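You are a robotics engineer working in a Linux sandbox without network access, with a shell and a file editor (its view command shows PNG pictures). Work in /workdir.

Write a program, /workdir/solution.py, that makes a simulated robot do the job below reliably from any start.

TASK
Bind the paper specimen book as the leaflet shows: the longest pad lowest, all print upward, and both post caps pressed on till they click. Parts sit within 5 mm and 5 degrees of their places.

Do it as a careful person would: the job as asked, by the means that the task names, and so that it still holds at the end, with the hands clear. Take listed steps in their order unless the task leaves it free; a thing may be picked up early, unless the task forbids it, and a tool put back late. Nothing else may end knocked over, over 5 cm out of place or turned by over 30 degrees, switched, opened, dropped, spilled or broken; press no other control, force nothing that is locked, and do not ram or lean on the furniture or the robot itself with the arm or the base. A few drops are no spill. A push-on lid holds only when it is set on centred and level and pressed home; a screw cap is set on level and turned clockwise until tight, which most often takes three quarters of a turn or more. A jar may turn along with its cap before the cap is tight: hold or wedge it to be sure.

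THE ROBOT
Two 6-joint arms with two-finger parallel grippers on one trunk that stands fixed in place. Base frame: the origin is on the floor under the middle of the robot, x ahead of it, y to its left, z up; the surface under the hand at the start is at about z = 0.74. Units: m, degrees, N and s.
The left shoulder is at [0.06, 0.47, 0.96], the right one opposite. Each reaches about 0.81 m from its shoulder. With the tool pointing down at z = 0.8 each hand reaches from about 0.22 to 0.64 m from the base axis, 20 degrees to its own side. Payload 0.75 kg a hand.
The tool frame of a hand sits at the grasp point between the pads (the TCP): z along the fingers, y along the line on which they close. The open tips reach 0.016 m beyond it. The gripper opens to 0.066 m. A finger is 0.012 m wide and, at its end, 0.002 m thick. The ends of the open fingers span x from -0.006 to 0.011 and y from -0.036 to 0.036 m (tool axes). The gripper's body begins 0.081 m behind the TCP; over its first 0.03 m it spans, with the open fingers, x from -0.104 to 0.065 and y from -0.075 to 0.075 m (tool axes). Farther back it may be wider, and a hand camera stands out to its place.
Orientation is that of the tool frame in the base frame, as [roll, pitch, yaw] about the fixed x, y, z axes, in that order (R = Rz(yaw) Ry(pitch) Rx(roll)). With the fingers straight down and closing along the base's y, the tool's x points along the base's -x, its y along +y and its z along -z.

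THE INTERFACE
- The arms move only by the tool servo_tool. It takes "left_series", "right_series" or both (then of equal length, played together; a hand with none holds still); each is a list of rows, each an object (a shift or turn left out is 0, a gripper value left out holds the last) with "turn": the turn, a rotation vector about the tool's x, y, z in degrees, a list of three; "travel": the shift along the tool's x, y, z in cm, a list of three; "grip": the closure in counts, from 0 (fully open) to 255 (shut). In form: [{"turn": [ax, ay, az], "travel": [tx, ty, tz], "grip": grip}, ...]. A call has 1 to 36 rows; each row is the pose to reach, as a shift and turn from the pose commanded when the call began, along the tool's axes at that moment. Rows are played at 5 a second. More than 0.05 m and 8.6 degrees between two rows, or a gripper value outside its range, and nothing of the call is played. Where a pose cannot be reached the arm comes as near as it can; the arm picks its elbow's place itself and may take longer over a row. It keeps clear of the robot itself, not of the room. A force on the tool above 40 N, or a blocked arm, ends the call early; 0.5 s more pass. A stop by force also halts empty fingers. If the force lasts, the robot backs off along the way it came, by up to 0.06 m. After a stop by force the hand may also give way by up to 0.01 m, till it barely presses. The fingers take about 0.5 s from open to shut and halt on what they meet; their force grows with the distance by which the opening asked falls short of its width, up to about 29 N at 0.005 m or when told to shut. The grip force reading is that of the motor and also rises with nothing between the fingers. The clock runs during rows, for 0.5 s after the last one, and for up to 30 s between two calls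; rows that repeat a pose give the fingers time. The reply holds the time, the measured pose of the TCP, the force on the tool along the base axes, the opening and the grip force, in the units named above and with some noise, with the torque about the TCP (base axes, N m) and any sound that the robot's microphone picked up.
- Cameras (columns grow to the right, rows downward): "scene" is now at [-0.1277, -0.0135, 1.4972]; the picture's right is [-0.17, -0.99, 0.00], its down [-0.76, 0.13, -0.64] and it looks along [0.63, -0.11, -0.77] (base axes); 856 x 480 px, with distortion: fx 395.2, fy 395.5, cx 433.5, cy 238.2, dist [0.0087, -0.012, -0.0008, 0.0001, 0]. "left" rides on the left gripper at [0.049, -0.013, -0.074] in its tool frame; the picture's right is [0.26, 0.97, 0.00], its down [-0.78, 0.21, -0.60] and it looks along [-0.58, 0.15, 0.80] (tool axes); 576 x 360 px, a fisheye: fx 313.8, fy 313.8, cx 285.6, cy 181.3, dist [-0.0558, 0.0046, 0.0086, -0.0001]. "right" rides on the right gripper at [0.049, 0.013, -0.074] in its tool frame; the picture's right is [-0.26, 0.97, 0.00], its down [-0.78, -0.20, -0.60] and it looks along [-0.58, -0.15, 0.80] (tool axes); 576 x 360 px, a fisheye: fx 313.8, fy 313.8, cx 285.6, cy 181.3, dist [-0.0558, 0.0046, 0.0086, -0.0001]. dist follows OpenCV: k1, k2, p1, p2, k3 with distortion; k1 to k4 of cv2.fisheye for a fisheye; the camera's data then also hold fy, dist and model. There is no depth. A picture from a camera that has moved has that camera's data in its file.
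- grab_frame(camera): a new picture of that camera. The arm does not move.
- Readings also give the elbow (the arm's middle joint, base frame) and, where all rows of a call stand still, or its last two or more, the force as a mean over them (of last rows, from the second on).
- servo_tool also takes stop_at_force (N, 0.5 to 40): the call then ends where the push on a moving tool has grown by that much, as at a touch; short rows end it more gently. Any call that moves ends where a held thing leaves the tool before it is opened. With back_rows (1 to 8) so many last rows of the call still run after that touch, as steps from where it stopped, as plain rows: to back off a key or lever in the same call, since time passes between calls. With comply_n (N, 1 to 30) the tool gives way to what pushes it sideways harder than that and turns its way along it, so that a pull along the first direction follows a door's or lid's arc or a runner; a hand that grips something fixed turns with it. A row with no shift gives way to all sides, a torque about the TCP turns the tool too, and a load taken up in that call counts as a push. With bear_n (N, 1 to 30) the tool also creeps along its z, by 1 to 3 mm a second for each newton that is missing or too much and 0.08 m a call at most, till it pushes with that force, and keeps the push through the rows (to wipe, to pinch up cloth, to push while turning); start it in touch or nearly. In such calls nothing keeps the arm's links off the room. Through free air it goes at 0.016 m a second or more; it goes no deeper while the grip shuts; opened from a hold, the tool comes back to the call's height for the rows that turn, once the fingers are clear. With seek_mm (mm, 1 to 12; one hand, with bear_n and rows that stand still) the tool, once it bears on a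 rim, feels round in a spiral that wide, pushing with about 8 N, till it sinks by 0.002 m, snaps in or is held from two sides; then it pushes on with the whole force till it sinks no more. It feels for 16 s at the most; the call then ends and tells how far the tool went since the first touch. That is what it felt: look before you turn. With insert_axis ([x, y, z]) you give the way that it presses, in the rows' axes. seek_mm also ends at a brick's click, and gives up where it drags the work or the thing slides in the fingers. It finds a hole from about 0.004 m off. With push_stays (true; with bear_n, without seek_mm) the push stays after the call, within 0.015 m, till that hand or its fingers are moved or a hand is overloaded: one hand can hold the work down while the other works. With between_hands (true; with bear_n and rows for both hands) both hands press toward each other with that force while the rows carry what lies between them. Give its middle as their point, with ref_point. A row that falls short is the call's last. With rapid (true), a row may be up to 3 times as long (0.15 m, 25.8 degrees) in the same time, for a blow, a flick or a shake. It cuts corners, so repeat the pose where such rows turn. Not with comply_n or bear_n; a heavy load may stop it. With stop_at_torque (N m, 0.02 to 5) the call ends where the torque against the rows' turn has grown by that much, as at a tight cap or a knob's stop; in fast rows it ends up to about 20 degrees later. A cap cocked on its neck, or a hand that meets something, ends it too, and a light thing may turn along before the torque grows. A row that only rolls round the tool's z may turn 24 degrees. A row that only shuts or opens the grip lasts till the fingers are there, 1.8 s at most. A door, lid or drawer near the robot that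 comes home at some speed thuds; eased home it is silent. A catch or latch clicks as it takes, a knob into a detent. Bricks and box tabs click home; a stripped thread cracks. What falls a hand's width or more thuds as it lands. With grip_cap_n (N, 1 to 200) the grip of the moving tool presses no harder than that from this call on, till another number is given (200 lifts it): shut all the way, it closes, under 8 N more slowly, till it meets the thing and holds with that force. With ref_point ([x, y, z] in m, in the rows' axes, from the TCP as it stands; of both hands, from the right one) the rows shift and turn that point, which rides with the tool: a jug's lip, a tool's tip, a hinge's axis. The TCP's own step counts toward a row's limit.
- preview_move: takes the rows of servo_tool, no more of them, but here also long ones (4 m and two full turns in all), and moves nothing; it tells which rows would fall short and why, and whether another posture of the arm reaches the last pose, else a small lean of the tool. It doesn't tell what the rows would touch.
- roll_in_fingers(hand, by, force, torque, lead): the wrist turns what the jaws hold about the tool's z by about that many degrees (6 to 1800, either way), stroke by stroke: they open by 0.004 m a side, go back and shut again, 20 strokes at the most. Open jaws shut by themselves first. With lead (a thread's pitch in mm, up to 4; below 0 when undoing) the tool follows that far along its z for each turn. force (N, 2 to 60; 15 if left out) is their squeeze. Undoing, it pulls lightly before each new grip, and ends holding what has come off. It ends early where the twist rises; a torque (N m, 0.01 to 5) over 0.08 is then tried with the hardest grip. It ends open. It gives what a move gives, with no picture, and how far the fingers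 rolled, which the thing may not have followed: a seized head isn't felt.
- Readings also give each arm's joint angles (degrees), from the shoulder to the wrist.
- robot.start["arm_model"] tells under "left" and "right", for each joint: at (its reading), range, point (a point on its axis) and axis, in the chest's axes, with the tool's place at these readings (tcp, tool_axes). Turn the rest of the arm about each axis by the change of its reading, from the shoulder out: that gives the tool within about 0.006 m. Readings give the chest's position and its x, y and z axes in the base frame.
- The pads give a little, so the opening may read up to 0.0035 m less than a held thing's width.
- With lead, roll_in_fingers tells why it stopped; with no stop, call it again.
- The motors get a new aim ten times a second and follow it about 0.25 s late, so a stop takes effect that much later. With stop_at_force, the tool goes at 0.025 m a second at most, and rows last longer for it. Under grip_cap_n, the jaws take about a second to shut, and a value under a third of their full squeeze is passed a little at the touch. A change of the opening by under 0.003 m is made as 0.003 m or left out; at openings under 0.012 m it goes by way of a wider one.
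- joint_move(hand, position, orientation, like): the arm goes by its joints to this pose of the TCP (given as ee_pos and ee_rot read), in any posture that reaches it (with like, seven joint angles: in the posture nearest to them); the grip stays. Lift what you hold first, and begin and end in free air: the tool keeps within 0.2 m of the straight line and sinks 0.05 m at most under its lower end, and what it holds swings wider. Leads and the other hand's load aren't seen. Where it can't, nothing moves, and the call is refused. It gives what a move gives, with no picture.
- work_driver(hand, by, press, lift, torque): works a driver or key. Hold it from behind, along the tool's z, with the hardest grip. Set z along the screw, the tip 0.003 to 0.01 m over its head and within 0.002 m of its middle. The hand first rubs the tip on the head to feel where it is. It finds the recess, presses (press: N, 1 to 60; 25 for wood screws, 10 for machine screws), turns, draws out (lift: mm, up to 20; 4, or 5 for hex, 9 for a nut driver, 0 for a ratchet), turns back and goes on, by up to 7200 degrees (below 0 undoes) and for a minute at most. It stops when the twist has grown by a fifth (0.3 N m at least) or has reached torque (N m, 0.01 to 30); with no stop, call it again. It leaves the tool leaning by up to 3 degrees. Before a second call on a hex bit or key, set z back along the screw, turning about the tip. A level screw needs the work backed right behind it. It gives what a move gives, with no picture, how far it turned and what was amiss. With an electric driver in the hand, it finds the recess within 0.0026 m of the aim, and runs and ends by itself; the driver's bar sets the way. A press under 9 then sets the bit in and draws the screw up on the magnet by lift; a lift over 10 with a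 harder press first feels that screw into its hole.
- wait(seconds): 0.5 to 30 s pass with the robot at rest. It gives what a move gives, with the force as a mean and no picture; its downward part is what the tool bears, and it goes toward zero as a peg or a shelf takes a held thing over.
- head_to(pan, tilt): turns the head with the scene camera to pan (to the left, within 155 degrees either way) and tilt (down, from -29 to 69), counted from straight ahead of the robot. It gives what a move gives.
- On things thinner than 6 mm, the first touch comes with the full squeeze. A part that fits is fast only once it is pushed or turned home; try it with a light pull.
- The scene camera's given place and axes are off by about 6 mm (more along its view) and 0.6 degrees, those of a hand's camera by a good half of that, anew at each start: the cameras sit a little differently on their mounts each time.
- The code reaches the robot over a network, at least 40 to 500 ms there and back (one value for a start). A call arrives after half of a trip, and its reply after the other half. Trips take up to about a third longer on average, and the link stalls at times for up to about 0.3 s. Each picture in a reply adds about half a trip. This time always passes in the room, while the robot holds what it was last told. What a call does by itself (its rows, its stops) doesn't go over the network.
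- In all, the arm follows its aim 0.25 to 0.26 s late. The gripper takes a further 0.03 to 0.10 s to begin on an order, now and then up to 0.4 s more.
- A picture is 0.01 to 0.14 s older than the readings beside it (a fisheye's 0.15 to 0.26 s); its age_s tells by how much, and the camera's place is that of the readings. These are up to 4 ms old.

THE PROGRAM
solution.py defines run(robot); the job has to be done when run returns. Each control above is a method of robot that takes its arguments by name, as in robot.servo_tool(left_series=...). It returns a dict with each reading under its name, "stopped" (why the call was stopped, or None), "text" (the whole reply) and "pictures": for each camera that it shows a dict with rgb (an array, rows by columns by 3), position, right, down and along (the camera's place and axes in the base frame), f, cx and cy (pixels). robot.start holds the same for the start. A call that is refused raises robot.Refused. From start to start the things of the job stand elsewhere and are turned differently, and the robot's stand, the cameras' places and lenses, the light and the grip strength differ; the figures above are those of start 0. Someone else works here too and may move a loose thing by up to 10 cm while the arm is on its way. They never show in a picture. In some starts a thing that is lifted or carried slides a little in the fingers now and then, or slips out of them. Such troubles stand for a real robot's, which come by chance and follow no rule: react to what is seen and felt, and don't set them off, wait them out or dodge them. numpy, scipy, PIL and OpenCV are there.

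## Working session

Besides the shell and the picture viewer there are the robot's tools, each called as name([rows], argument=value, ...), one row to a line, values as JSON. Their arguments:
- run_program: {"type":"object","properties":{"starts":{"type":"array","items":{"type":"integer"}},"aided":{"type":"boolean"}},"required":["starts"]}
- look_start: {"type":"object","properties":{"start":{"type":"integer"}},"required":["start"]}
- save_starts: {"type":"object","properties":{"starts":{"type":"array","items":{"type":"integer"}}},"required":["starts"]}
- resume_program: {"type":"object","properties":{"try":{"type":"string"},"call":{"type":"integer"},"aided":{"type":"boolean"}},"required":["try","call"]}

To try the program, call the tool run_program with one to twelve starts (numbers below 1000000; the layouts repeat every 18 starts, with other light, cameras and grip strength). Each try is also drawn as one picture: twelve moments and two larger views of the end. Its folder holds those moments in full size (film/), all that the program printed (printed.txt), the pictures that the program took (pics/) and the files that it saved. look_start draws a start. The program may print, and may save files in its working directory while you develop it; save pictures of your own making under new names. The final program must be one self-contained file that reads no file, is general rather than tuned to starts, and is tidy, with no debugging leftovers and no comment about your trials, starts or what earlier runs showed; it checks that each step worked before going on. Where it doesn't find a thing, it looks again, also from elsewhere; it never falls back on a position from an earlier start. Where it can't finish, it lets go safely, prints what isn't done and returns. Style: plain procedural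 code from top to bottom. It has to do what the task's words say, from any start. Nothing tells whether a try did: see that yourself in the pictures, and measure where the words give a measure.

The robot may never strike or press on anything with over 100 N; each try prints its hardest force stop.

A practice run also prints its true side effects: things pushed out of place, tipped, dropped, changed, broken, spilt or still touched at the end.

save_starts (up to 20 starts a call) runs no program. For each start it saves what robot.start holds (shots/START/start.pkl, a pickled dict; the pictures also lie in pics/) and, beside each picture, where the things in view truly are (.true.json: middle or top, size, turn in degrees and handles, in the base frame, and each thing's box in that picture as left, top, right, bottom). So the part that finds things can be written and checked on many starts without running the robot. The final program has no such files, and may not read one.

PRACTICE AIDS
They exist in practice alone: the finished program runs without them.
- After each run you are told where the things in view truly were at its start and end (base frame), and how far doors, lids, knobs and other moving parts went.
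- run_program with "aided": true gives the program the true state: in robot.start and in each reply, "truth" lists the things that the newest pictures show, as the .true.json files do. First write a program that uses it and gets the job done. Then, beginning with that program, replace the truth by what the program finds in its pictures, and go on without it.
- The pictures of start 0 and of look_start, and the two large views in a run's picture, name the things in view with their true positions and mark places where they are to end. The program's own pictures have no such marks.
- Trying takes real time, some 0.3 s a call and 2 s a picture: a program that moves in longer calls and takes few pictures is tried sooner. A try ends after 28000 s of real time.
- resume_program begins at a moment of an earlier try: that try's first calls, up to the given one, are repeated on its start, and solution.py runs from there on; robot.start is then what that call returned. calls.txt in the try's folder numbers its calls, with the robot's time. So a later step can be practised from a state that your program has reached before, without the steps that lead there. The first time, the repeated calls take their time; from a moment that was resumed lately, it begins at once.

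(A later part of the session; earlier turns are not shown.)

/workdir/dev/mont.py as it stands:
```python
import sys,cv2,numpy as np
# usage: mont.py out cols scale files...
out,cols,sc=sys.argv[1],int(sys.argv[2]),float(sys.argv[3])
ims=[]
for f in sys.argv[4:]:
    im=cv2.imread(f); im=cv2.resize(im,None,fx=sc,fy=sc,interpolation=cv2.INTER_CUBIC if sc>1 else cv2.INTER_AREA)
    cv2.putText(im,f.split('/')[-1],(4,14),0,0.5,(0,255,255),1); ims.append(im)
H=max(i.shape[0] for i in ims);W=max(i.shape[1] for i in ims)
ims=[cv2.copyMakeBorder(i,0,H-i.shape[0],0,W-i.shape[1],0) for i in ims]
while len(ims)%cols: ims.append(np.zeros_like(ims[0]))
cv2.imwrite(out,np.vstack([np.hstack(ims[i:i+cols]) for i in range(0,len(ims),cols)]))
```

```bash
cd /workdir && wc runs/014_start0/log.txt; sed -n 1,150p runs/014_start0/log.txt | cut -c1-220
```

```text
  687  7784 53834 runs/014_start0/log.txt
[  5   10.2]  survey
[  6   10.2]    found back[-2.7 11.   0. ] yaw1 green[-5.1 11.2  0. ] yaw1 pink[-3.   7.9  0. ] yaw-0 blue[-2.9  9.6  0. ] yaw-0 yello[-1.9  9.8  0. ] yaw1 orang[-1.8 10.6  0. ] yaw-0 white[-1.7  8.1  0. ] yaw1 front[ 0.
[  6   10.2]  calibrate left
[  8   15.9]    look finge:9/././. orang:9/9/./. yello:9/9/./. pink:9/9/./.
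[ 10   20.6]    look finge:9/././. orang:9/9/./. pink:9/9/./. yello:9/9/./.
[ 11   24.4]      . 11 (0.390,0.131,0.9050,180) F [-17.6, 14.1, -2.6] op 0.066 
[ 12   24.4]    look finge:9/././. pink:9/9/./. yello:9/9/./. orang:9/9/./.
[ 12   24.4]    cal [-0.68 -0.24  0.31  1.75 -0.74  0.91  0.19  0.01  0.09] [0.89 0.62 0.99 0.35 0.52 0.63 0.59 0.69 0.48]
[ 14   30.1]  survey
[ 15   30.1]    found back[-0.4  4.   0. ] yaw1 green[-3.2  4.3  0. ] yaw1 pink[-0.1  2.5 -0. ] yaw0 blue[-0.6  2.8  0. ] yaw-0 yello[-0.2  3.5 -0. ] yaw1 orang[-0.1  1.8  0. ] yaw1 white[0.7 0.8 0. ] yaw1 front[ 1.8  3.
[ 15   30.1]  calibrate right
[ 17   35.8]    look finge:9/././. back:9/9/./9 blue:9/9/./. white:9/9/./. spine:9/9/9/.
[ 19   40.3]    look finge:9/././. back:9/7/./9 white:9/9/./. front:9/9/7/. yello:9/9/./.
[ 19   40.3]    cal [-1.28 -0.85  0.78  3.82  0.42  3.01  0.05 -0.01  0.17] [0.51 0.72 1.13 0.31 0.56 0.61 0.68 0.7  0.48]
[ 21   46.8]  survey
[ 22   46.8]    found back[-6.2  1.9 -0.1] yaw-0 green[-9.3  4.6  0. ] yaw1 pink[-4.   0.5 -0. ] yaw0 blue[-6.6  1.9  0. ] yaw-1 yello[-4.8  1.   0. ] yaw-0 orang[-3.4  0.7  0. ] yaw1 white[-8.1  2.   0.1] yaw-0 front[-5
[ 22   46.8]  plan_step
[ 22   46.8]    PLAN green pad right ('bind', np.float64(0.014), 0, 0) None
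[ 22   46.8]  take right green pad ('bind', np.float64(0.014), 0, 0)
[ 22   46.8]    reach_for right green pad ('bind', np.float64(0.014), 0, 0)
[ 24   54.9]      look finge:9/././. *green:9/9/9/. white:9/9/9/.  err[-6.6  0.7 -0. ] yaw-0 ttilt0
[ 26   56.9]      look finge:9/././. *green:9/7/9/. white:9/9/9/.  err[-5.9  0.7 -0. ] yaw-0 ttilt0
[ 28   60.2]    land right (0.295,-0.338,0.7575,97) [0.01 0.   0.02] 0.0015
[ 31   65.6]      landed [0.  0.6 0.3] rot [ 0.8 -0.4 -0.1] F [-5.2, -2.0, -2.8]
[ 31   65.6]    set_opening right 0
[ 32   67.3]      opening 0.0551 28.6
[ 34   69.1]    look *green:9/9/9/. white:9/9/9/.  err[-6.3  1.3  0.4] yaw-1 ttilt0
[ 34   69.1]         held [-12.4  -0.1  -0.9   0.5   0.4  -0.2] in book 
[ 34   69.1]  thread right
[ 37   79.5]    look *green:9/5/7/. *back:8/9/./9 yello:9/9/./. spine:9/9/9/. blue:9/9/./.  err[-5.   0.   0.2] yaw0 ttilt1  err[-5.6  0.1 -0.1] yaw0 ttilt0
[ 37   79.5]         held [-12.1  -0.1  -1.    0.4   0.4  -0.3] in book [13.1  3.8 86.4 -0.2  0.1  0.1]
[ 37   79.5]    come_down right (0.433,-0.242,0.8321,-88)
[ 39   83.1]    look *green:9/5/7/. *back:9/9/./. yello:9/9/./. spine:9/9/9/. blue:9/9/./.  err[-5.2 -0.7 -0. ] yaw-0 ttilt0  err[-5.5  0.3 -0. ] yaw0 ttilt0
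[ 39   83.1]         held [-12.1  -0.1  -1.1   0.4   0.4  -0.3] in book [-1.   1.1 72.3  0.1  0.2 -0.1]
[ 39   83.1]    land right (0.433,-0.242,0.8271,-88) [ 0.02 -0.    0.02] 0.0004 0.005
[ 41   87.0]      landed [-1.4 -1.  -5. ] rot [-0.9  0.7  0.2] F [2.9, 1.7, -1.9]
[ 42   87.0]    look *green:9/6/8/. *back:9/9/./. yello:9/9/./. spine:9/9/9/. blue:9/9/./.  err[-5.4  0.3 -0. ] yaw-0 ttilt1  err[-5.6 -0.4 -0. ] yaw0 ttilt0
[ 42   87.0]         held [-12.1  -0.1  -1.    0.5   0.4  -0.3] in book [-0.4  0.2 64.3  1.   0.8 -0.2]
[ 44   91.6]    look *green:8/9/3/. *back:./././9 blue:8/9/./.  err[-5.2 -0.8  0.3] yaw0 ttilt0  err[-6.1 -0.4 -0. ] yaw0 ttilt0
[ 44   91.6]         held [-12.4  -0.2  -1.1   0.8  -0.1  -0.2] in book [-0.4  0.3  4.1  0.4 -0.1 -0.1]
[ 44   91.6]    set_opening right 0.066
[ 45   93.7]      opening 0.066 0.1
[ 47   96.5]    look finge:9/././. *green:9/9/./9 yello:9/9/./. pink:9/9/./. blue:9/9/./. spine:9/9/9/.  err[-5.8 -0.6  0.3] yaw0 ttilt0
[ 49  102.0]  survey
[ 50  102.0]    found back[-6.9 -0.6  0. ] yaw0 pink[-5.4 -0.5  0. ] yaw-1 blue[-5.1 -0.3 -0.1] yaw0 yello[-5.5 -0.6 -0. ] yaw0 orang[-3.6 -1.2  0. ] yaw1 white[-6.8  0.4  0.1] yaw0 front[-5.1  1.1  1.9] yaw-1 spine[-5.5
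[ 50  102.0]  plan_step
[ 50  102.0]    PLAN pink pad left ('carry', np.float64(0.078), 0, 0) (0.393,-0.025,0.7400,75)
[ 50  102.0]  take left pink pad ('carry', np.float64(0.078), 0, 0)
[ 50  102.0]    reach_for left pink pad ('carry', np.float64(0.078), 0, 0)
[ 51  111.0]        . 22 (0.419,0.099,0.8108,60) F [-14.7, 14.4, 0.6] op 0.066 
[ 52  111.0]      look finge:9/././. *pink:9/9/./. front:9/9/./. orang:9/9/9/. yello:9/././. green:9/9/./.  err[-3.5 -0.7  0.1] yaw-1 ttilt0
[ 54  113.2]      look finge:9/././. *pink:9/9/./. front:9/9/./. yello:9/9/./. orang:9/./9/. green:8/8/./.  err[-3.2 -1.   0. ] yaw-1 ttilt0
[ 56  116.6]    land left (0.417,0.093,0.7575,60) [0.01 0.   0.02] 0.0015
[ 58  120.3]      landed [-1.4  0.5  0.3] rot [0.9 0.3 0.7] F [-2.7, 2.4, -0.8]
[ 58  120.3]    set_opening left 0
[ 59  122.1]      opening 0.0551 28.6
[ 61  123.9]    look *pink:9/9/./. front:9/9/./. yello:9/9/./. orang:9/9/9/.  err[-2.4 -0.9 -0. ] yaw-1 ttilt0
[ 61  123.9]         held [-79.   -0.8  -2.    0.6  -0.2   0.7] in book 
[ 61  123.9]  put_down left (0.393,-0.025,0.7400,75)
[ 64  134.9]    look *pink:-- orang:9/9/./. *pink:--  err[-2.7 -2.   0.4] yaw-1 ttilt0
[ 64  134.9]         held [-78.9  -0.8  -2.1   0.6  -0.2   0.7] in book 
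[ 64  134.9]    SETBACK the pink pad is not where it was
[ 64  134.9]  recover left
[ 66  138.3]    put_down left (0.459,0.165,0.7400,-120)
[ 69  148.8]      look *pink:9/9/./. front:9/9/./. yello:9/9/./. orang:9/./9/.  err[-2.5 -0.9  0.4] yaw-1 ttilt0
[ 69  148.8]           held [-78.8  -0.8  -2.    0.5  -0.2   0.7] in book 
[ 70  150.9]        . 6 (0.420,0.098,0.7468,60) F [-13.1, 13.8, 5.3] op 0.0551 
[ 70  150.9]      land left (0.417,0.092,0.7578,60) [0.01 0.   0.02] 0.003
[ 71  152.7]        landed [-0.1  1.5  1.1] rot [ 0.3  0.1 -0. ] F [2.8, -2.6, 0.1]
[ 71  152.7]      set_opening left 0.066
[ 72  154.5]        opening 0.066 0.1
[ 73  156.5]    set_opening left 0.066
[ 74  158.1]      opening 0.066 0.1
[ 76  161.0]  recover right
[ 78  166.9]  survey
[ 79  166.9]    found back[-5.3 -2.6  0. ] yaw0 pink[-2.2 -3.   0. ] yaw-1 blue[-3.5 -2.  -0.1] yaw0 yello[-3.2 -1.4  0. ] yaw0 orang[-2.9 -0.8  0. ] yaw0 white[-5.6 -1.5  0.1] yaw0 front[-3.4 -0.8  0.4] yaw-1 spine[-4.4
[ 79  166.9]  plan_step
[ 79  166.9]    PLAN pink pad left ('carry', np.float64(0.078), 180, 0) (0.403,-0.035,0.7400,90)
[ 79  166.9]  take left pink pad ('carry', np.float64(0.078), 180, 0)
[ 79  166.9]    reach_for left pink pad ('carry', np.float64(0.078), 180, 0)
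[ 80  176.0]        . 24 (0.420,0.096,0.8112,-119) F [-14.0, 14.7, 0.5] op 0.066 
[ 81  176.0]      look finge:9/././. *pink:9/9/9/. orang:9/9/9/. yello:9/././.  err[-2.9 -3.1  0. ] yaw-1 ttilt0
[ 83  178.1]      look finge:9/././. *pink:9/9/9/. orang:9/9/9/.  err[-2.8 -3.   0. ] yaw-1 ttilt0
[ 85  181.3]    land left (0.422,0.101,0.7575,-120) [0.01 0.   0.02] 0.0015
[ 87  185.2]      landed [ 0.1  0.4 -0.2] rot [-0.6 -0.3 -0.3] F [3.1, -2.6, -1.2]
[ 87  185.2]    set_opening left 0
[ 88  187.0]      opening 0.0551 28.7
[ 90  188.8]    look *pink:9/9/9/. orang:9/9/9/.  err[-3.1 -2.5 -0.3] yaw-1 ttilt1
[ 90  188.8]         held [ 78.3  -0.4  -1.3   0.3   0.9 179.7] in book 
[ 90  188.8]  put_down left (0.403,-0.035,0.7400,90)
[ 93  197.7]    look *pink:9/9/9/. green:9/9/./. yello:9/././.  err[-3.1 -0.8  0.4] yaw-0 ttilt0
[ 93  197.7]         held [ 78.2  -0.3  -1.4   0.5   1.4 179.7] in book 
[ 94  199.8]    land left (0.402,0.039,0.7570,91) [0.01 0.   0.02] 0.003
[ 95  201.6]      landed [-1.3  1.6  1.1] rot [0.7 0.5 0.4] F [-10.2, 12.7, 1.1]
[ 95  201.6]    set_opening left 0.066
[ 96  203.3]      opening 0.066 0.0
[ 99  211.9]  survey
[100  211.9]    found back[-5.3 -2.5  0. ] yaw0 pink[-0.8 -2.1  0. ] yaw0 blue[-3.5 -1.9 -0.1] yaw0 yello[-3.1 -1.   0. ] yaw0 orang[-3.1 -2.1 -0. ] yaw0 white[-5.5 -1.4  0.1] yaw0 front[-3.4 -0.7  0.4] yaw-1 spine[-4.4 
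[100  211.9]  plan_step
[100  211.9]    PLAN pink pad right ('bind', np.float64(0.012), 0, 0) None
[100  211.9]  take right pink pad ('bind', np.float64(0.012), 0, 0)
[100  211.9]    reach_for right pink pad ('bind', np.float64(0.012), 0, 0)
[101  219.7]        . 24 (0.401,-0.024,0.8119,-90) F [-12.4, -18.3, -0.2] op 0.066 
[102  219.7]      look finge:9/././. *pink:9/8/9/. yello:9/9/9/. front:9/9/9/. blue:9/9/9/.  err[-1.7  0.7  0.1] yaw-0 ttilt0
[104  221.8]      look finge:9/././. *pink:9/9/9/. front:9/9/9/. yello:9/9/8/.  err[-1.7  0.8  0.1] yaw-0 ttilt0
[105  223.3]        . 3 (0.402,-0.020,0.7580,-90) F [-12.2, -16.0, 4.5] op 0.066 
[106  225.1]        . 6 (0.402,-0.020,0.7475,-90) F [-10.3, -16.0, 4.5] op 0.066 
[106  225.1]    land right (0.401,-0.015,0.7576,-90) [0.01 0.   0.02] 0.0015
[108  228.6]      landed [ 0.7 -1.5 -0.5] rot [-0.2  0.5 -0.2] F [-7.7, -8.3, -0.6]
[108  228.6]    set_opening right 0
[109  230.4]      opening 0.0551 28.6
[111  232.2]    look *pink:9/6/9/. front:9/9/9/. yello:9/9/9/.  err[-1.6  0.4 -0.4] yaw-1 ttilt0
[111  232.2]         held [-10.4  -0.1  -1.   -0.   -0.6   0.1] in book 
[111  232.2]  thread right
[113  236.4]    look *pink:9/7/8/. *green:9/9/./9 yello:9/9/./. spine:9/9/9/. blue:9/9/./.  err[-3.8  0.1  0.3] yaw-1 ttilt0  err[-4.1 -1.   0.3] yaw0 ttilt0
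[113  236.4]         held [-10.2  -0.1  -1.1  -0.2  -0.6   0.1] in book [ 8.6  0.5 85.6  0.2  0.2  0.1]
[113  236.4]    come_down right (0.433,-0.246,0.8320,-88)
[115  239.9]    look *pink:9/7/8/. *green:9/9/./. yello:9/9/./. spine:9/9/9/. blue:9/9/./.  err[-3.2 -0.2 -0.1] yaw-1 ttilt0  err[-4.5 -1.4  0.2] yaw0 ttilt0
[115  239.9]         held [-10.2  -0.1  -1.1  -0.2  -0.6   0.1] in book [-0.4  0.1 74.1 -0.2  0.2 -0. ]
[115  239.9]    land right (0.433,-0.246,0.8270,-88) [ 0.02 -0.    0.02] 0.0004 0.005
[123  254.5]      landed [-2.3 -0.8 -4.6] rot [-1.8  1.2  0. ] F [-1.4, -0.7, -2.2]
[124  254.5]    look *pink:9/7/7/. *green:9/8/./. yello:9/9/./. blue:9/9/./. spine:9/9/9/.  err[-3.2  0.3  0.4] yaw-0 ttilt2  err[-3.7 -1.2  0.2] yaw0 ttilt0
[124  254.5]         held [-10.2  -0.1  -1.   -0.1  -0.5   0.1] in book [ 1.   0.2 65.1  2.   1.2  0.5]
[126  258.6]    look *pink:9/9/4/. *green:./././8 blue:8/9/./.  err[-4.1  0.   0.5] yaw0 ttilt0  err[-3.9 -0.4  0.2] yaw0 ttilt0
[126  258.6]         held [-10.5  -0.3  -1.2  -0.   -1.    0.2] in book [-0.1 -0.6 12.2  0.3 -0.2  0.1]
[126  258.6]    set_opening right 0.066
[127  260.5]      opening 0.066 0.1
[129  263.1]    look finge:9/././. *pink:9/9/./9 yello:9/9/./. blue:9/9/./. spine:9/9/9/. orang:9/././.  err[-3.8  0.2  0.5] yaw0 ttilt0
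[131  268.5]  survey
[132  268.5]    found back[-4.3 -0.3  0. ] yaw0 blue[-3.2 -0.8  0.1] yaw-0 yello[-2.3 -0.1 -0.1] yaw-0 orang[-2.4 -0.8 -0. ] yaw0 white[-5.3  0.2  0.1] yaw0 front[-3.   1.   0.5] yaw-1 spine[-3.8  0.1 -0. ] yaw180 first[
[132  268.5]  plan_step
[132  268.5]    PLAN blue pad right ('carry', np.float64(0.069), 0, 0) (0.550,-0.389,0.7400,-92)
[132  268.5]  take right blue pad ('carry', np.float64(0.069), 0, 0)
[132  268.5]    reach_for right blue pad ('carry', np.float64(0.069), 0, 0)
[133  276.9]        . 23 (0.549,-0.181,0.8113,95) F [-18.9, -13.4, -0.3] op 0.066 
[134  276.9]      look finge:9/././. *blue:9/6/./. white:9/9/./. pink:9/9/./. spine:9/9/./.  err[-2.3 11.2  0.1] yaw-0 ttilt0
[135  279.1]        . 6 (0.549,-0.169,0.7622,95) F [-17.7, -12.1, 2.3] op 0.066 
[136  279.1]      look finge:9/././. *blue:9/5/./. white:9/././.  err[-2.2 11.2  0.1] yaw-0 ttilt0
[138  282.1]    land right (0.551,-0.176,0.7576,95) [0.01 0.   0.02] 0.0015
[140  285.9]      landed [0.1 0.5 3.9] rot [ 0.4 -0.   0.3] F [-4.0, -3.5, 0.3]
[140  285.9]    set_opening right 0
[141  287.7]        . 5 (0.551,-0.170,0.7455,95) F [18.1, 11.8, 2.8] op 0.0551 
[141  287.7]      opening 0.0551 29.0
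[143  289.5]    look *blue:9/5/./. pink:9/././. white:9/././.  err[-2.  11.   1.2] yaw0 ttilt0
[143  289.5]         held [-67.8  -0.4  -4.8   0.2  -0.    0.2] in book 
[143  289.5]  put_down right (0.550,-0.389,0.7400,-92)
[145  293.2]    look *blue:9/5/./. white:9/9/./.  err[-0.6 11.2  1.1] yaw-0 ttilt0
[145  293.2]         held [-67.7  -0.4  -4.7   0.2  -0.    0.3] in book 
[146  295.3]    land right (0.547,-0.462,0.7607,88) [0.01 0.   0.02] 0.003
[147  297.1]      landed [-1.7 -0.1  1.9] rot [ 0.7  0.1 -0.1] F [-4.6, -0.8, 1.0]
```

View /workdir/runs/014_start0/film.png

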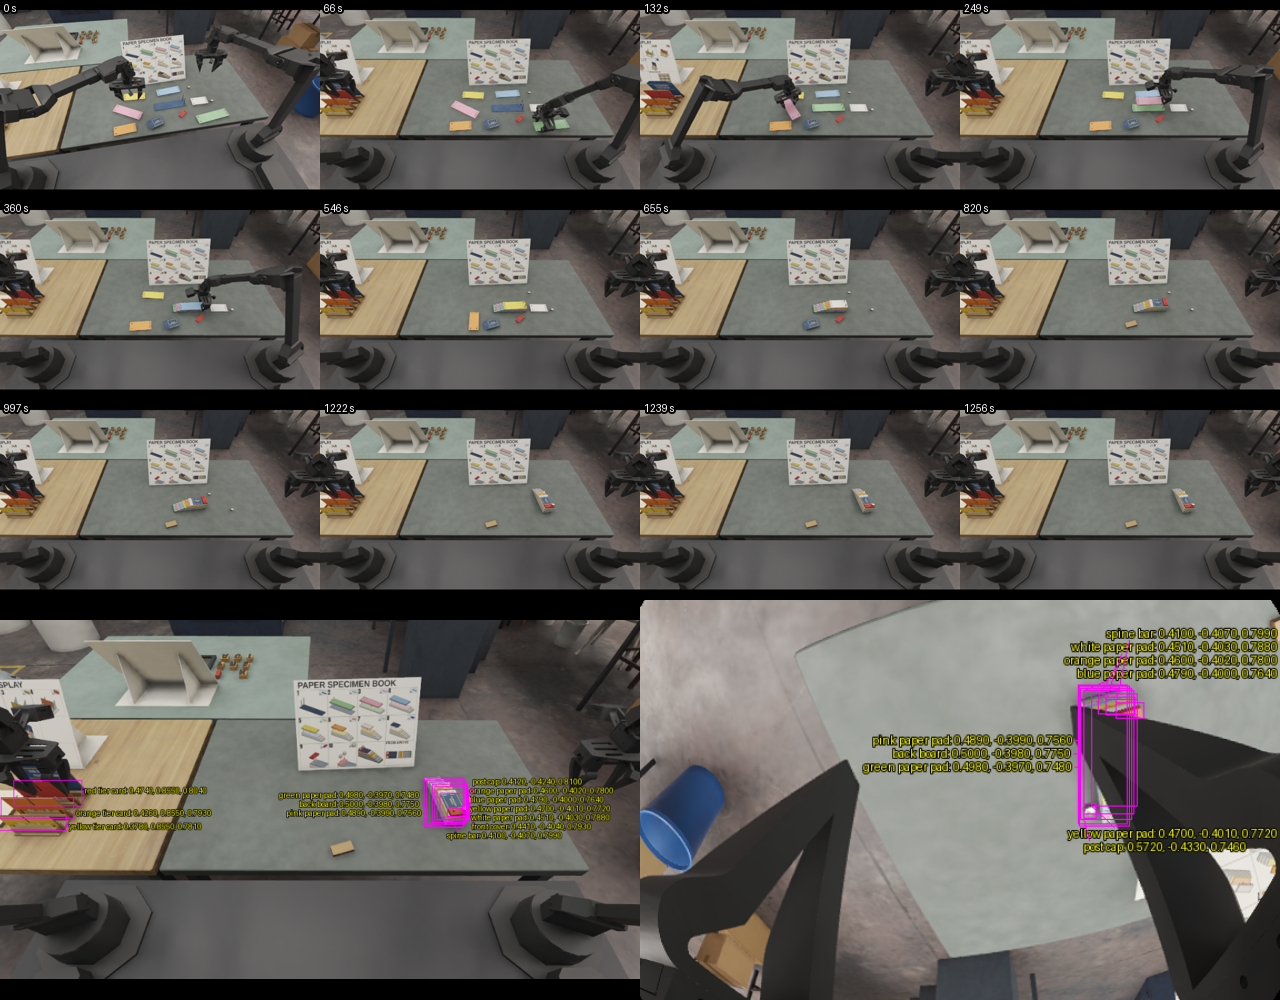

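```bash
cd /workdir && grep -n "first cap" runs/014_start0/log.txt | head -3; awk 'NR>150' runs/014_start0/log.txt | grep -E "PLAN|SETBACK|in book \[|landed|TEXT" | cut -c1-150 | head -90
```

```text
443:[447  820.1]    PLAN first cap right ('bind', 0, 270, 0) None
444:[447  820.1]  take right first cap ('bind', 0, 270, 0)
445:[447  820.1]    reach_for right first cap ('bind', 0, 270, 0)
[152  305.9]    PLAN blue pad right ('bind', np.float64(0.01), 0, 0) None
[160  321.4]      landed [ 0.8 -1.1  1.4] rot [ 0.2 -0.3 -0.3] F [-4.9, -1.4, -0.6]
[166  336.1]         held [-10.4  -0.1  -2.6  -0.1   0.2  -0.6] in book [11.6 -0.8 90.1 -0.1  0.1  0. ]
[168  339.6]         held [-10.4  -0.1  -2.5   0.    0.3  -0.6] in book [-1.   0.6 73.8  0.2  0.1 -0.1]
[176  354.2]      landed [-0.6 -0.2 -4.6] rot [-0.7  0.6 -0.1] F [0.7, 0.3, -2.3]
[177  354.2]         held [-10.7   0.   -2.4   0.2   0.3  -0.6] in book [ 0.1  0.7 65.3  0.9  0.7 -0.1]
[179  357.9]         held [-8.8 -0.  -2.2  0.   0.3 -0.6] in book [ 1.6 -0.1 21.1 -0.2  0.2 -0.1]
[185  367.8]    PLAN yellow pad left ('carry', np.float64(0.06), 0, -35) (0.418,-0.030,0.7400,89)
[193  384.2]      landed [0.  1.6 0.3] rot [-0.2 -0.3  0.4] F [-15.0, 8.0, 0.9]
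[201  396.4]      landed [-2.   0.4  1.3] rot [-0.3 -0.5  0.7] F [-6.9, 4.6, -0.1]
[206  406.4]    PLAN yellow pad right ('bind', np.float64(0.008), 0, 0) None
[214  421.7]      landed [0.3 0.3 2.4] rot [-0.1  0.4  0.3] F [-9.4, -12.8, 0.3]
[219  429.7]         held [-9.1 -0.3 -5.2 -0.2 -0.3  0.8] in book [10.1 -0.2 91.9  0.1  0.2 -0.1]
[221  433.3]         held [-9.  -0.3 -5.1 -0.1 -0.3  0.8] in book [ 0.4 -0.6 74.9  0.1  0.1  0.1]
[224  438.8]      landed [-0.6 -0.2  0.2] rot [-1.   0.5 -0.4] F [1.7, -0.2, 3.2]
[225  438.8]         held [-8.8 -0.3 -5.2 -0.2 -0.1  0.8] in book [ 0.3  0.6 70.2  0.9  0.8  0.5]
[228  441.6]         held [-8.8 -0.3 -5.2 -0.1 -0.1  0.8] in book [ 9.4  0.5 90.1  0.3  0.1 -0.4]
[230  445.0]         held [-8.9 -0.3 -5.1  0.  -0.   0.8] in book [-1.1 -0.1 75.6  0.1  0.2 -0.4]
[234  452.4]      landed [-1.1  0.4 -1.9] rot [-1.1  0.8 -0. ] F [-0.3, 0.6, -1.4]
[235  452.4]         held [-8.9 -0.3 -5.1  0.1  0.   0.7] in book [ 1.   1.  68.5  1.1  0.9  0.4]
[238  455.1]         held [-8.8 -0.3 -5.   0.5  0.1  0.7] in book [10.3 -0.3 90.6  0.5  0.3  0. ]
[240  458.6]         held [-8.9 -0.3 -5.   0.4  0.1  0.7] in book [-0.7  1.4 74.8 -0.1  0.2 -0.1]
[248  473.0]      landed [0.  0.3 0.6] rot [-0.5  0.4 -0.1] F [-6.3, -2.5, 1.8]
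[249  473.0]         held [-9.1 -0.2 -4.5  0.7  3.   0.6] in book [ 0.2  0.  70.6  0.8  3.4  0.5]
[252  475.8]         held [-9.2 -0.2 -4.5  0.9  3.   0.5] in book [ 8.2 -0.7 91.7  0.3  0.3 -0.4]
[254  479.2]         held [-9.3 -0.2 -4.4  0.9  3.   0.5] in book [-0.1  0.5 75.7 -0.1  0.2  0.1]
[262  493.8]      landed [-1.6 -0.5 -3.8] rot [-1.8  1.2 -0.2] F [-1.3, -0.5, -1.2]
[263  493.8]         held [-9.1 -0.2 -4.5  0.7  3.1  0.5] in book [ 2.   0.6 65.9  1.7  1.3  0.3]
[265  497.0]         held [-11.6  -0.2  -4.2   0.6   3.2   0.5] in book [-2.2 -0.1 28.6  0.2  0.1 -0.2]
[271  506.5]    PLAN orange pad left ('carry', np.float64(0.05), 0, 0) (0.293,0.037,0.7400,-1)
[279  522.7]      landed [ 0.  -0.1  1.1] rot [0.2 0.4 0.3] F [-0.8, 1.0, 1.0]
[286  535.6]      landed [-0.8  1.2  0.6] rot [-0.4  0.1  0.1] F [3.2, -3.2, -1.3]
[291  545.5]    PLAN orange pad right ('bind', np.float64(0.006), 0, 0) None
[299  561.7]      landed [-1.4  0.8  1.3] rot [0.4 0.5 0.3] F [-5.4, -12.2, -0.4]
[304  571.7]         held [-4.3 -0.2 -2.8  0.1 -0.5 -0.1] in book [ 9.8 -0.3 89.2  0.   0.3 -0.6]
[306  575.1]         held [-4.3 -0.2 -2.8  0.1 -0.5 -0.1] in book [-0.8 -0.3 74.4  0.1  0.1  0.5]
[309  580.7]      landed [-2.1 -0.4 -4. ] rot [-1.6  0.7 -0.5] F [-3.1, -1.6, 0.1]
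[310  580.7]         held [-4.3 -0.2 -2.7  0.2 -0.4 -0.1] in book [ 0.2  0.7 66.   1.6  0.9  0.5]
[312  583.5]         held [-6.5 -0.2 -2.7  0.4 -0.9 -0.1] in book [-1.9 -0.  36.5  0.3 -0.3 -0.1]
[318  593.0]    PLAN white pad right ('bind', np.float64(0.004), 0, 0) None
[326  608.4]      landed [0.  0.9 1.3] rot [0.8 0.1 0.2] F [-6.9, -1.9, -1.5]
[329  611.9]         held [-3.1 -0.1 -2.5  0.9 -0.2  0.2] in book [-53.7   0.7  29.9  -0.2   0.1 177. ]
[332  623.0]         held [-3.1 -0.1 -2.6  0.9 -0.1  0.2] in book [10.8 -0.3 90.6 -0.   0.2 -0.2]
[334  626.5]         held [-3.  -0.1 -2.6  0.9 -0.1  0.2] in book [-1.4 -0.1 74.4 -0.1  0.1  0.2]
[343  643.0]      landed [-2.2 -0.9 -3. ] rot [-2.1  0.9 -0.3] F [-1.0, -0.9, -1.2]
[344  643.0]         held [-2.9 -0.2 -2.6  0.8 -0.   0.2] in book [ 0.   0.6 66.5  2.   1.   0.6]
[346  645.4]         held [-2.8 -0.1 -2.3  1.1 -0.   0.2] in book [-1.6 -0.3 44.3  0.5  0.2 -0.1]
[352  654.8]    PLAN front cover right ('bind', 0.004, 0, 0) None
[360  671.4]      landed [-0.5  0.3  2. ] rot [ 0.6 -0.7  0.4] F [2.0, 3.8, -0.9]
[366  682.5]         held [-3.6 -0.2  1.   0.3  0.6  0.6] in book [11.5 -0.6 89.9  0.9 -0.5 -0.4]
[368  686.0]         held [-3.7 -0.2  1.1  0.3  0.8  0.6] in book [-0.2  0.1 76.1  0.3  0.2  0.3]
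[370  689.9]      landed [-0.9 -0.8 -3.4] rot [-1.1  0.8 -0.4] F [-3.9, -3.1, -1.5]
[371  689.9]         held [-3.9 -0.2  1.1  0.2  0.7  0.6] in book [-2.   0.9 66.2  1.1  0.8  0.2]
[371  689.9]    SETBACK the white pad is not where it was
[378  703.6]        landed [-0.1  0.2  1.3] rot [ 0.2 -0.1  0.2] F [-0.4, -2.5, 0.8]
[386  719.0]    PLAN front cover right ('bind', 0.004, 0, 0) None
[394  735.5]      landed [-0.7 -1.   0.8] rot [ 0.9 -0.3  0.1] F [-3.2, -7.0, -1.2]
[400  746.6]         held [-4.7 -0.2  2.1  1.   0.4  0.8] in book [11.2 -0.3 90.7  0.5 -0.2 -0.4]
[402  750.1]         held [-4.7 -0.2  2.2  1.   0.4  0.8] in book [-1.2 -0.1 74.9 -0.2 -0.  -0.1]
[409  762.8]      landed [-0.5 -0.6 -2.7] rot [-0.8  0.5 -1. ] F [1.6, 1.0, 0.0]
[410  762.8]         held [-4.7 -0.2  2.1  0.8  0.6  0.8] in book [-0.6  0.8 66.8  0.7  1.4  1.2]
[412  765.1]         held [-4.9 -0.2  2.2  0.9  0.3  0.8] in book [ 0.  -0.9 54.3  0.1 -0.2  0.5]
[418  774.2]    PLAN spine bar right ('bind', 0, 0, 0) None
[427  790.4]      landed [-1.2 -0.2  0.4] rot [-0.2  1.7  0.7] F [-6.5, -4.5, -0.9]
[430  793.9]         held [ 1.6 -0.2 -1.9 -0.2 -1.7  0.5] in book [ 38.8  76.2  31.4  -0.   -0.2 -48.3]
[432  797.9]         held [ 1.4 -0.1 -1.7 -0.1 -0.8  0.8] in book [ 8.2  7.9 89.8  0.3  1.  -1.1]
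[434  801.4]         held [ 1.3 -0.1 -1.6 -0.  -0.7  0.8] in book [ 0.1  0.9 74.3  0.2  0.2 -0.4]
[438  808.9]      landed [-1.1  0.2 -2.7] rot [-0.9  0.4  0.2] F [-1.7, 0.3, -0.3]
[439  808.9]         held [ 1.4 -0.  -1.6  0.  -1.   0.8] in book [ 0.3  1.4 67.1  1.   0.6 -0.4]
[441  811.1]         held [ 1.4  0.2 -1.8  0.4 -1.1  1.1] in book [ 0.2  0.7 54.4  0.5 -0.3  0.5]
[447  820.1]    PLAN first cap right ('bind', 0, 270, 0) None
[455  834.6]      landed [-0.2 -0.1  1.3] rot [ 0.4 -0.  -0.1] F [6.7, 2.6, -0.9]
[461  849.6]         held [ 1.7 -0.4 -4.9  0.  -3.7 -0. ] in book [  9.  -17.   86.7   0.   -0.8  -0. ]
[463  853.1]         held [ 1.8 -0.4 -5.  -0.  -3.6 -0. ] in book [  0.6 -16.3  74.5   0.    0.3   0.1]
[470  866.0]      landed [-1.2 -0.8 -2.7] rot [-1.3  0.9 -0.2] F [-0.2, 0.0, -0.1]
[471  866.0]         held [ 1.8 -0.5 -5.1 -0.1 -3.6 -0. ] in book [ -1.3 -15.9  66.8   1.1   1.   -0.1]
[475  878.1]    SETBACK the first cap does not click
[482  892.8]        landed [-1.8 -1.9 -0.9] rot [0.2 1.  0.1] F [6.6, 0.8, -1.6]
[490  906.4]    PLAN first cap right ('bind', 0, 240, 0) None
[498  921.6]      landed [-0.2  0.8  0.7] rot [0.4 0.  0. ] F [-4.0, -1.3, -1.1]
[504  937.7]         held [ 2.2 -0.4 -4.3 -0.  -3.4 -0. ] in book [  8.6 -12.8  88.3  -0.1  -0.8  -0.2]
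[506  941.1]         held [ 2.3 -0.4 -4.3 -0.  -3.6 -0. ] in book [ -1.2 -17.8  74.8  -0.2  -0.1  -0. ]
[515  958.2]      landed [-2.4 -1.4 -3.2] rot [-1.3  0.6 -0.9] F [-2.9, -1.7, -1.2]
[516  958.2]         held [ 2.3 -0.5 -4.3 -0.  -3.8 -0. ] in book [ -1.6 -14.7  66.6   1.3   0.4   0.5]
[520  970.5]    SETBACK the first cap does not click
[526  983.4]        landed [-2.9  0.9 -0.3] rot [-0.2  0.6  0.4] F [3.8, 1.1, -2.5]
[534  997.2]    PLAN first cap right ('bind', 0, 0, 0) None
[542 1010.4]      landed [ 0.2 -0.2  1.3] rot [-0.   0.9 -0.2] F [-8.2, -1.8, -0.4]
[547 1020.7]         held [ 0.9 -0.2 -5.   0.  -3.9 -0. ] in book [10.5 -9.7 87.4  0.1 -1.1 -2. ]
[549 1024.2]         held [ 1.  -0.3 -5.3 -0.  -4.1 -0. ] in book [ -0.1 -18.   74.6  -0.2  -0.1   0.1]
```

```bash
cd /workdir && sed -n 443,490p runs/014_start0/log.txt | cut -c1-200; grep -E "bear_n" runs/014_start0/log.txt | cut -c1-120 | tail -16; python dev/mont.py v.png 3 0.6 runs/014_start0/d{449,451,458,461,463,471}.jpg
```

```text
[447  820.1]    PLAN first cap right ('bind', 0, 270, 0) None
[447  820.1]  take right first cap ('bind', 0, 270, 0)
[447  820.1]    reach_for right first cap ('bind', 0, 270, 0)
[449  825.9]      look finge:9/././. *first:8/././.  err[-2.7  0.8 -0. ] yaw6 ttilt0
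[451  827.8]      look finge:9/././. *first:8/././.  err[-2.5  0.2 -0. ] yaw7 ttilt0
[453  831.0]    land right (0.565,-0.337,0.7590,91) [0.01 0.   0.02] 0.0015
[455  834.6]      landed [-0.2 -0.1  1.3] rot [ 0.4 -0.  -0.1] F [6.7, 2.6, -0.9]
[455  834.6]    set_opening right 0
[456  836.6]      opening 0.017 29.2
[458  838.4]    look *first:6/././.  err[-2.7 -0.1 -0.3] yaw-83 ttilt0
[458  838.4]         held [ 1.3 -0.2 -4.2  0.  -2.8 -0. ] in book 
[458  838.4]  press_cap right
[461  849.6]    look *first:9/././. *spine:9/9/./.  err[-1.2 -0.7 -3.2] yaw-83 ttilt3  err[-1.8 -1.6 -0.3] yaw179 ttilt0
[461  849.6]         held [ 1.7 -0.4 -4.9  0.  -3.7 -0. ] in book [  9.  -17.   86.7   0.   -0.8  -0. ]
[461  849.6]    come_down right (0.456,-0.265,0.8357,-87)
[463  853.1]    look *first:9/././. *spine:9/7/./.  err[-1.5 -1.  -4.4] yaw-83 ttilt4  err[-1.8 -1.7 -0.4] yaw179 ttilt0
[463  853.1]         held [ 1.8 -0.4 -5.  -0.  -3.6 -0. ] in book [  0.6 -16.3  74.5   0.    0.3   0.1]
[463  853.1]    land right (0.456,-0.265,0.8309,-87) [ 0.   -0.    0.02] 0.0004 0.005
[470  866.0]      landed [-1.2 -0.8 -2.7] rot [-1.3  0.9 -0.2] F [-0.2, 0.0, -0.1]
[471  866.0]    look *first:9/././. *spine:9/9/./.  err[-1.2 -0.6 -4.1] yaw-83 ttilt5  err[-1.3 -1.4 -0.4] yaw179 ttilt0
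[471  866.0]         held [ 1.8 -0.5 -5.1 -0.1 -3.6 -0. ] in book [ -1.3 -15.9  66.8   1.1   1.   -0.1]
[472  869.2]      . 12 (0.461,-0.270,0.8114,-87) F [2.4, 3.5, 12.6] op 0.017 {'bear_n': 8}
[473  872.2]      . 12 (0.464,-0.268,0.8106,-87) F [2.1, 2.4, 18.5] op 0.017 {'bear_n': 16}
[474  875.1]      . 12 (0.467,-0.268,0.8032,-87) F [1.1, 3.6, 28.2] op 0.0163 {'bear_n': 24}
[475  878.1]      . 12 (0.470,-0.268,0.8033,-87) F [-0.2, 2.3, 35.1] op 0.0163 {'bear_n': 30}
[475  878.1]    SETBACK the first cap does not click
[475  878.1]  recover left
[475  878.1]  recover right
[477  880.8]    put_down right (0.564,-0.332,0.7400,1)
[479  887.1]      look *first:8/././.  err[ 0.6 -1.6 -9.1] yaw-77 ttilt3
[479  887.1]           held [ 3.8 -0.9 -4.4  0.2 -2.5 -0.4] in book 
[480  889.2]      land right (0.567,-0.331,0.7603,-179) [0.01 0.   0.02] 0.003
[482  892.8]        landed [-1.8 -1.9 -0.9] rot [0.2 1.  0.1] F [6.6, 0.8, -1.6]
[482  892.8]      set_opening right 0.066
[483  894.8]        opening 0.066 0.0
[484  896.8]    set_opening right 0.066
[485  898.3]      opening 0.066 0.1
[489  906.4]  survey
[490  906.4]    found back[-4.4 -2.5  0.1] yaw-2 first[ 3.5  0.2 -0. ] yaw-78 secon[-5.2  3.4  0. ] yaw64
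[490  906.4]  plan_step
[490  906.4]    PLAN first cap right ('bind', 0, 240, 0) None
[490  906.4]  take right first cap ('bind', 0, 240, 0)
[490  906.4]    reach_for right first cap ('bind', 0, 240, 0)
[492  912.8]      look finge:9/././. *first:8/././. spine:8/7/./. front:9/././.  err[-2.6 -2.1 -0.1] yaw-78 ttilt0
[494  914.8]      look finge:9/././. *first:9/././. pink:--  err[-2.4 -1.9 -0.1] yaw-77 ttilt0
[496  918.1]    land right (0.556,-0.338,0.7589,62) [0.01 0.   0.02] 0.0015
[498  921.6]      landed [-0.2  0.8  0.7] rot [0.4 0.  0. ] F [-4.0, -1.3, -1.1]
[498  921.6]    set_opening right 0
[517  961.6]      . 12 (0.467,-0.268,0.8110,-84) F [0.1, 0.8, 9.4] op 0.017 {'bear_n': 8}
[518  964.6]      . 12 (0.470,-0.268,0.8098,-84) F [-1.5, 0.2, 18.2] op 0.017 {'bear_n': 16}
[519  967.5]      . 12 (0.474,-0.267,0.8033,-84) F [-0.9, 1.6, 28.0] op 0.017 {'bear_n': 24}
[520  970.5]      . 12 (0.477,-0.266,0.8032,-84) F [-2.7, 0.8, 37.7] op 0.017 {'bear_n': 30}
[558 1040.1]      . 12 (0.478,-0.266,0.8120,-83) F [4.1, 3.1, 10.6] op 0.0167 {'bear_n': 8}
[559 1043.1]      . 12 (0.481,-0.265,0.8112,-83) F [2.6, 2.9, 17.8] op 0.0167 {'bear_n': 16}
[560 1046.0]      . 12 (0.486,-0.264,0.8037,-82) F [1.6, 3.3, 27.0] op 0.0163 {'bear_n': 24}
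[561 1049.1]      . 12 (0.489,-0.264,0.8038,-82) F [-0.5, 1.9, 35.0] op 0.0163 {'bear_n': 30}
[595 1112.1]      . 12 (0.486,-0.267,0.8119,-80) F [1.2, 1.9, 9.6] op 0.0167 {'bear_n': 8}
[596 1115.1]      . 12 (0.489,-0.267,0.8108,-80) F [-2.0, -0.6, 17.9] op 0.0167 {'bear_n': 16}
[597 1118.0]      . 12 (0.495,-0.267,0.8035,-80) F [-0.6, 0.2, 26.1] op 0.0163 {'bear_n': 24}
[598 1121.0]      . 12 (0.498,-0.266,0.8036,-80) F [-3.7, -2.2, 34.5] op 0.0163 {'bear_n': 30}
[637 1192.9]      . 12 (0.493,-0.262,0.8058,-78) F [-2.6, 0.3, 11.2] op 0.0167 {'bear_n': 8}
[638 1195.9]      . 12 (0.496,-0.262,0.8044,-78) F [-1.8, 1.2, 19.2] op 0.0167 {'bear_n': 16}
[639 1198.9]      . 12 (0.499,-0.261,0.8033,-78) F [0.2, 3.4, 26.8] op 0.0167 {'bear_n': 24}
[640 1201.9]      . 12 (0.502,-0.261,0.8032,-78) F [-3.1, 2.0, 34.5] op 0.0167 {'bear_n': 30}
```

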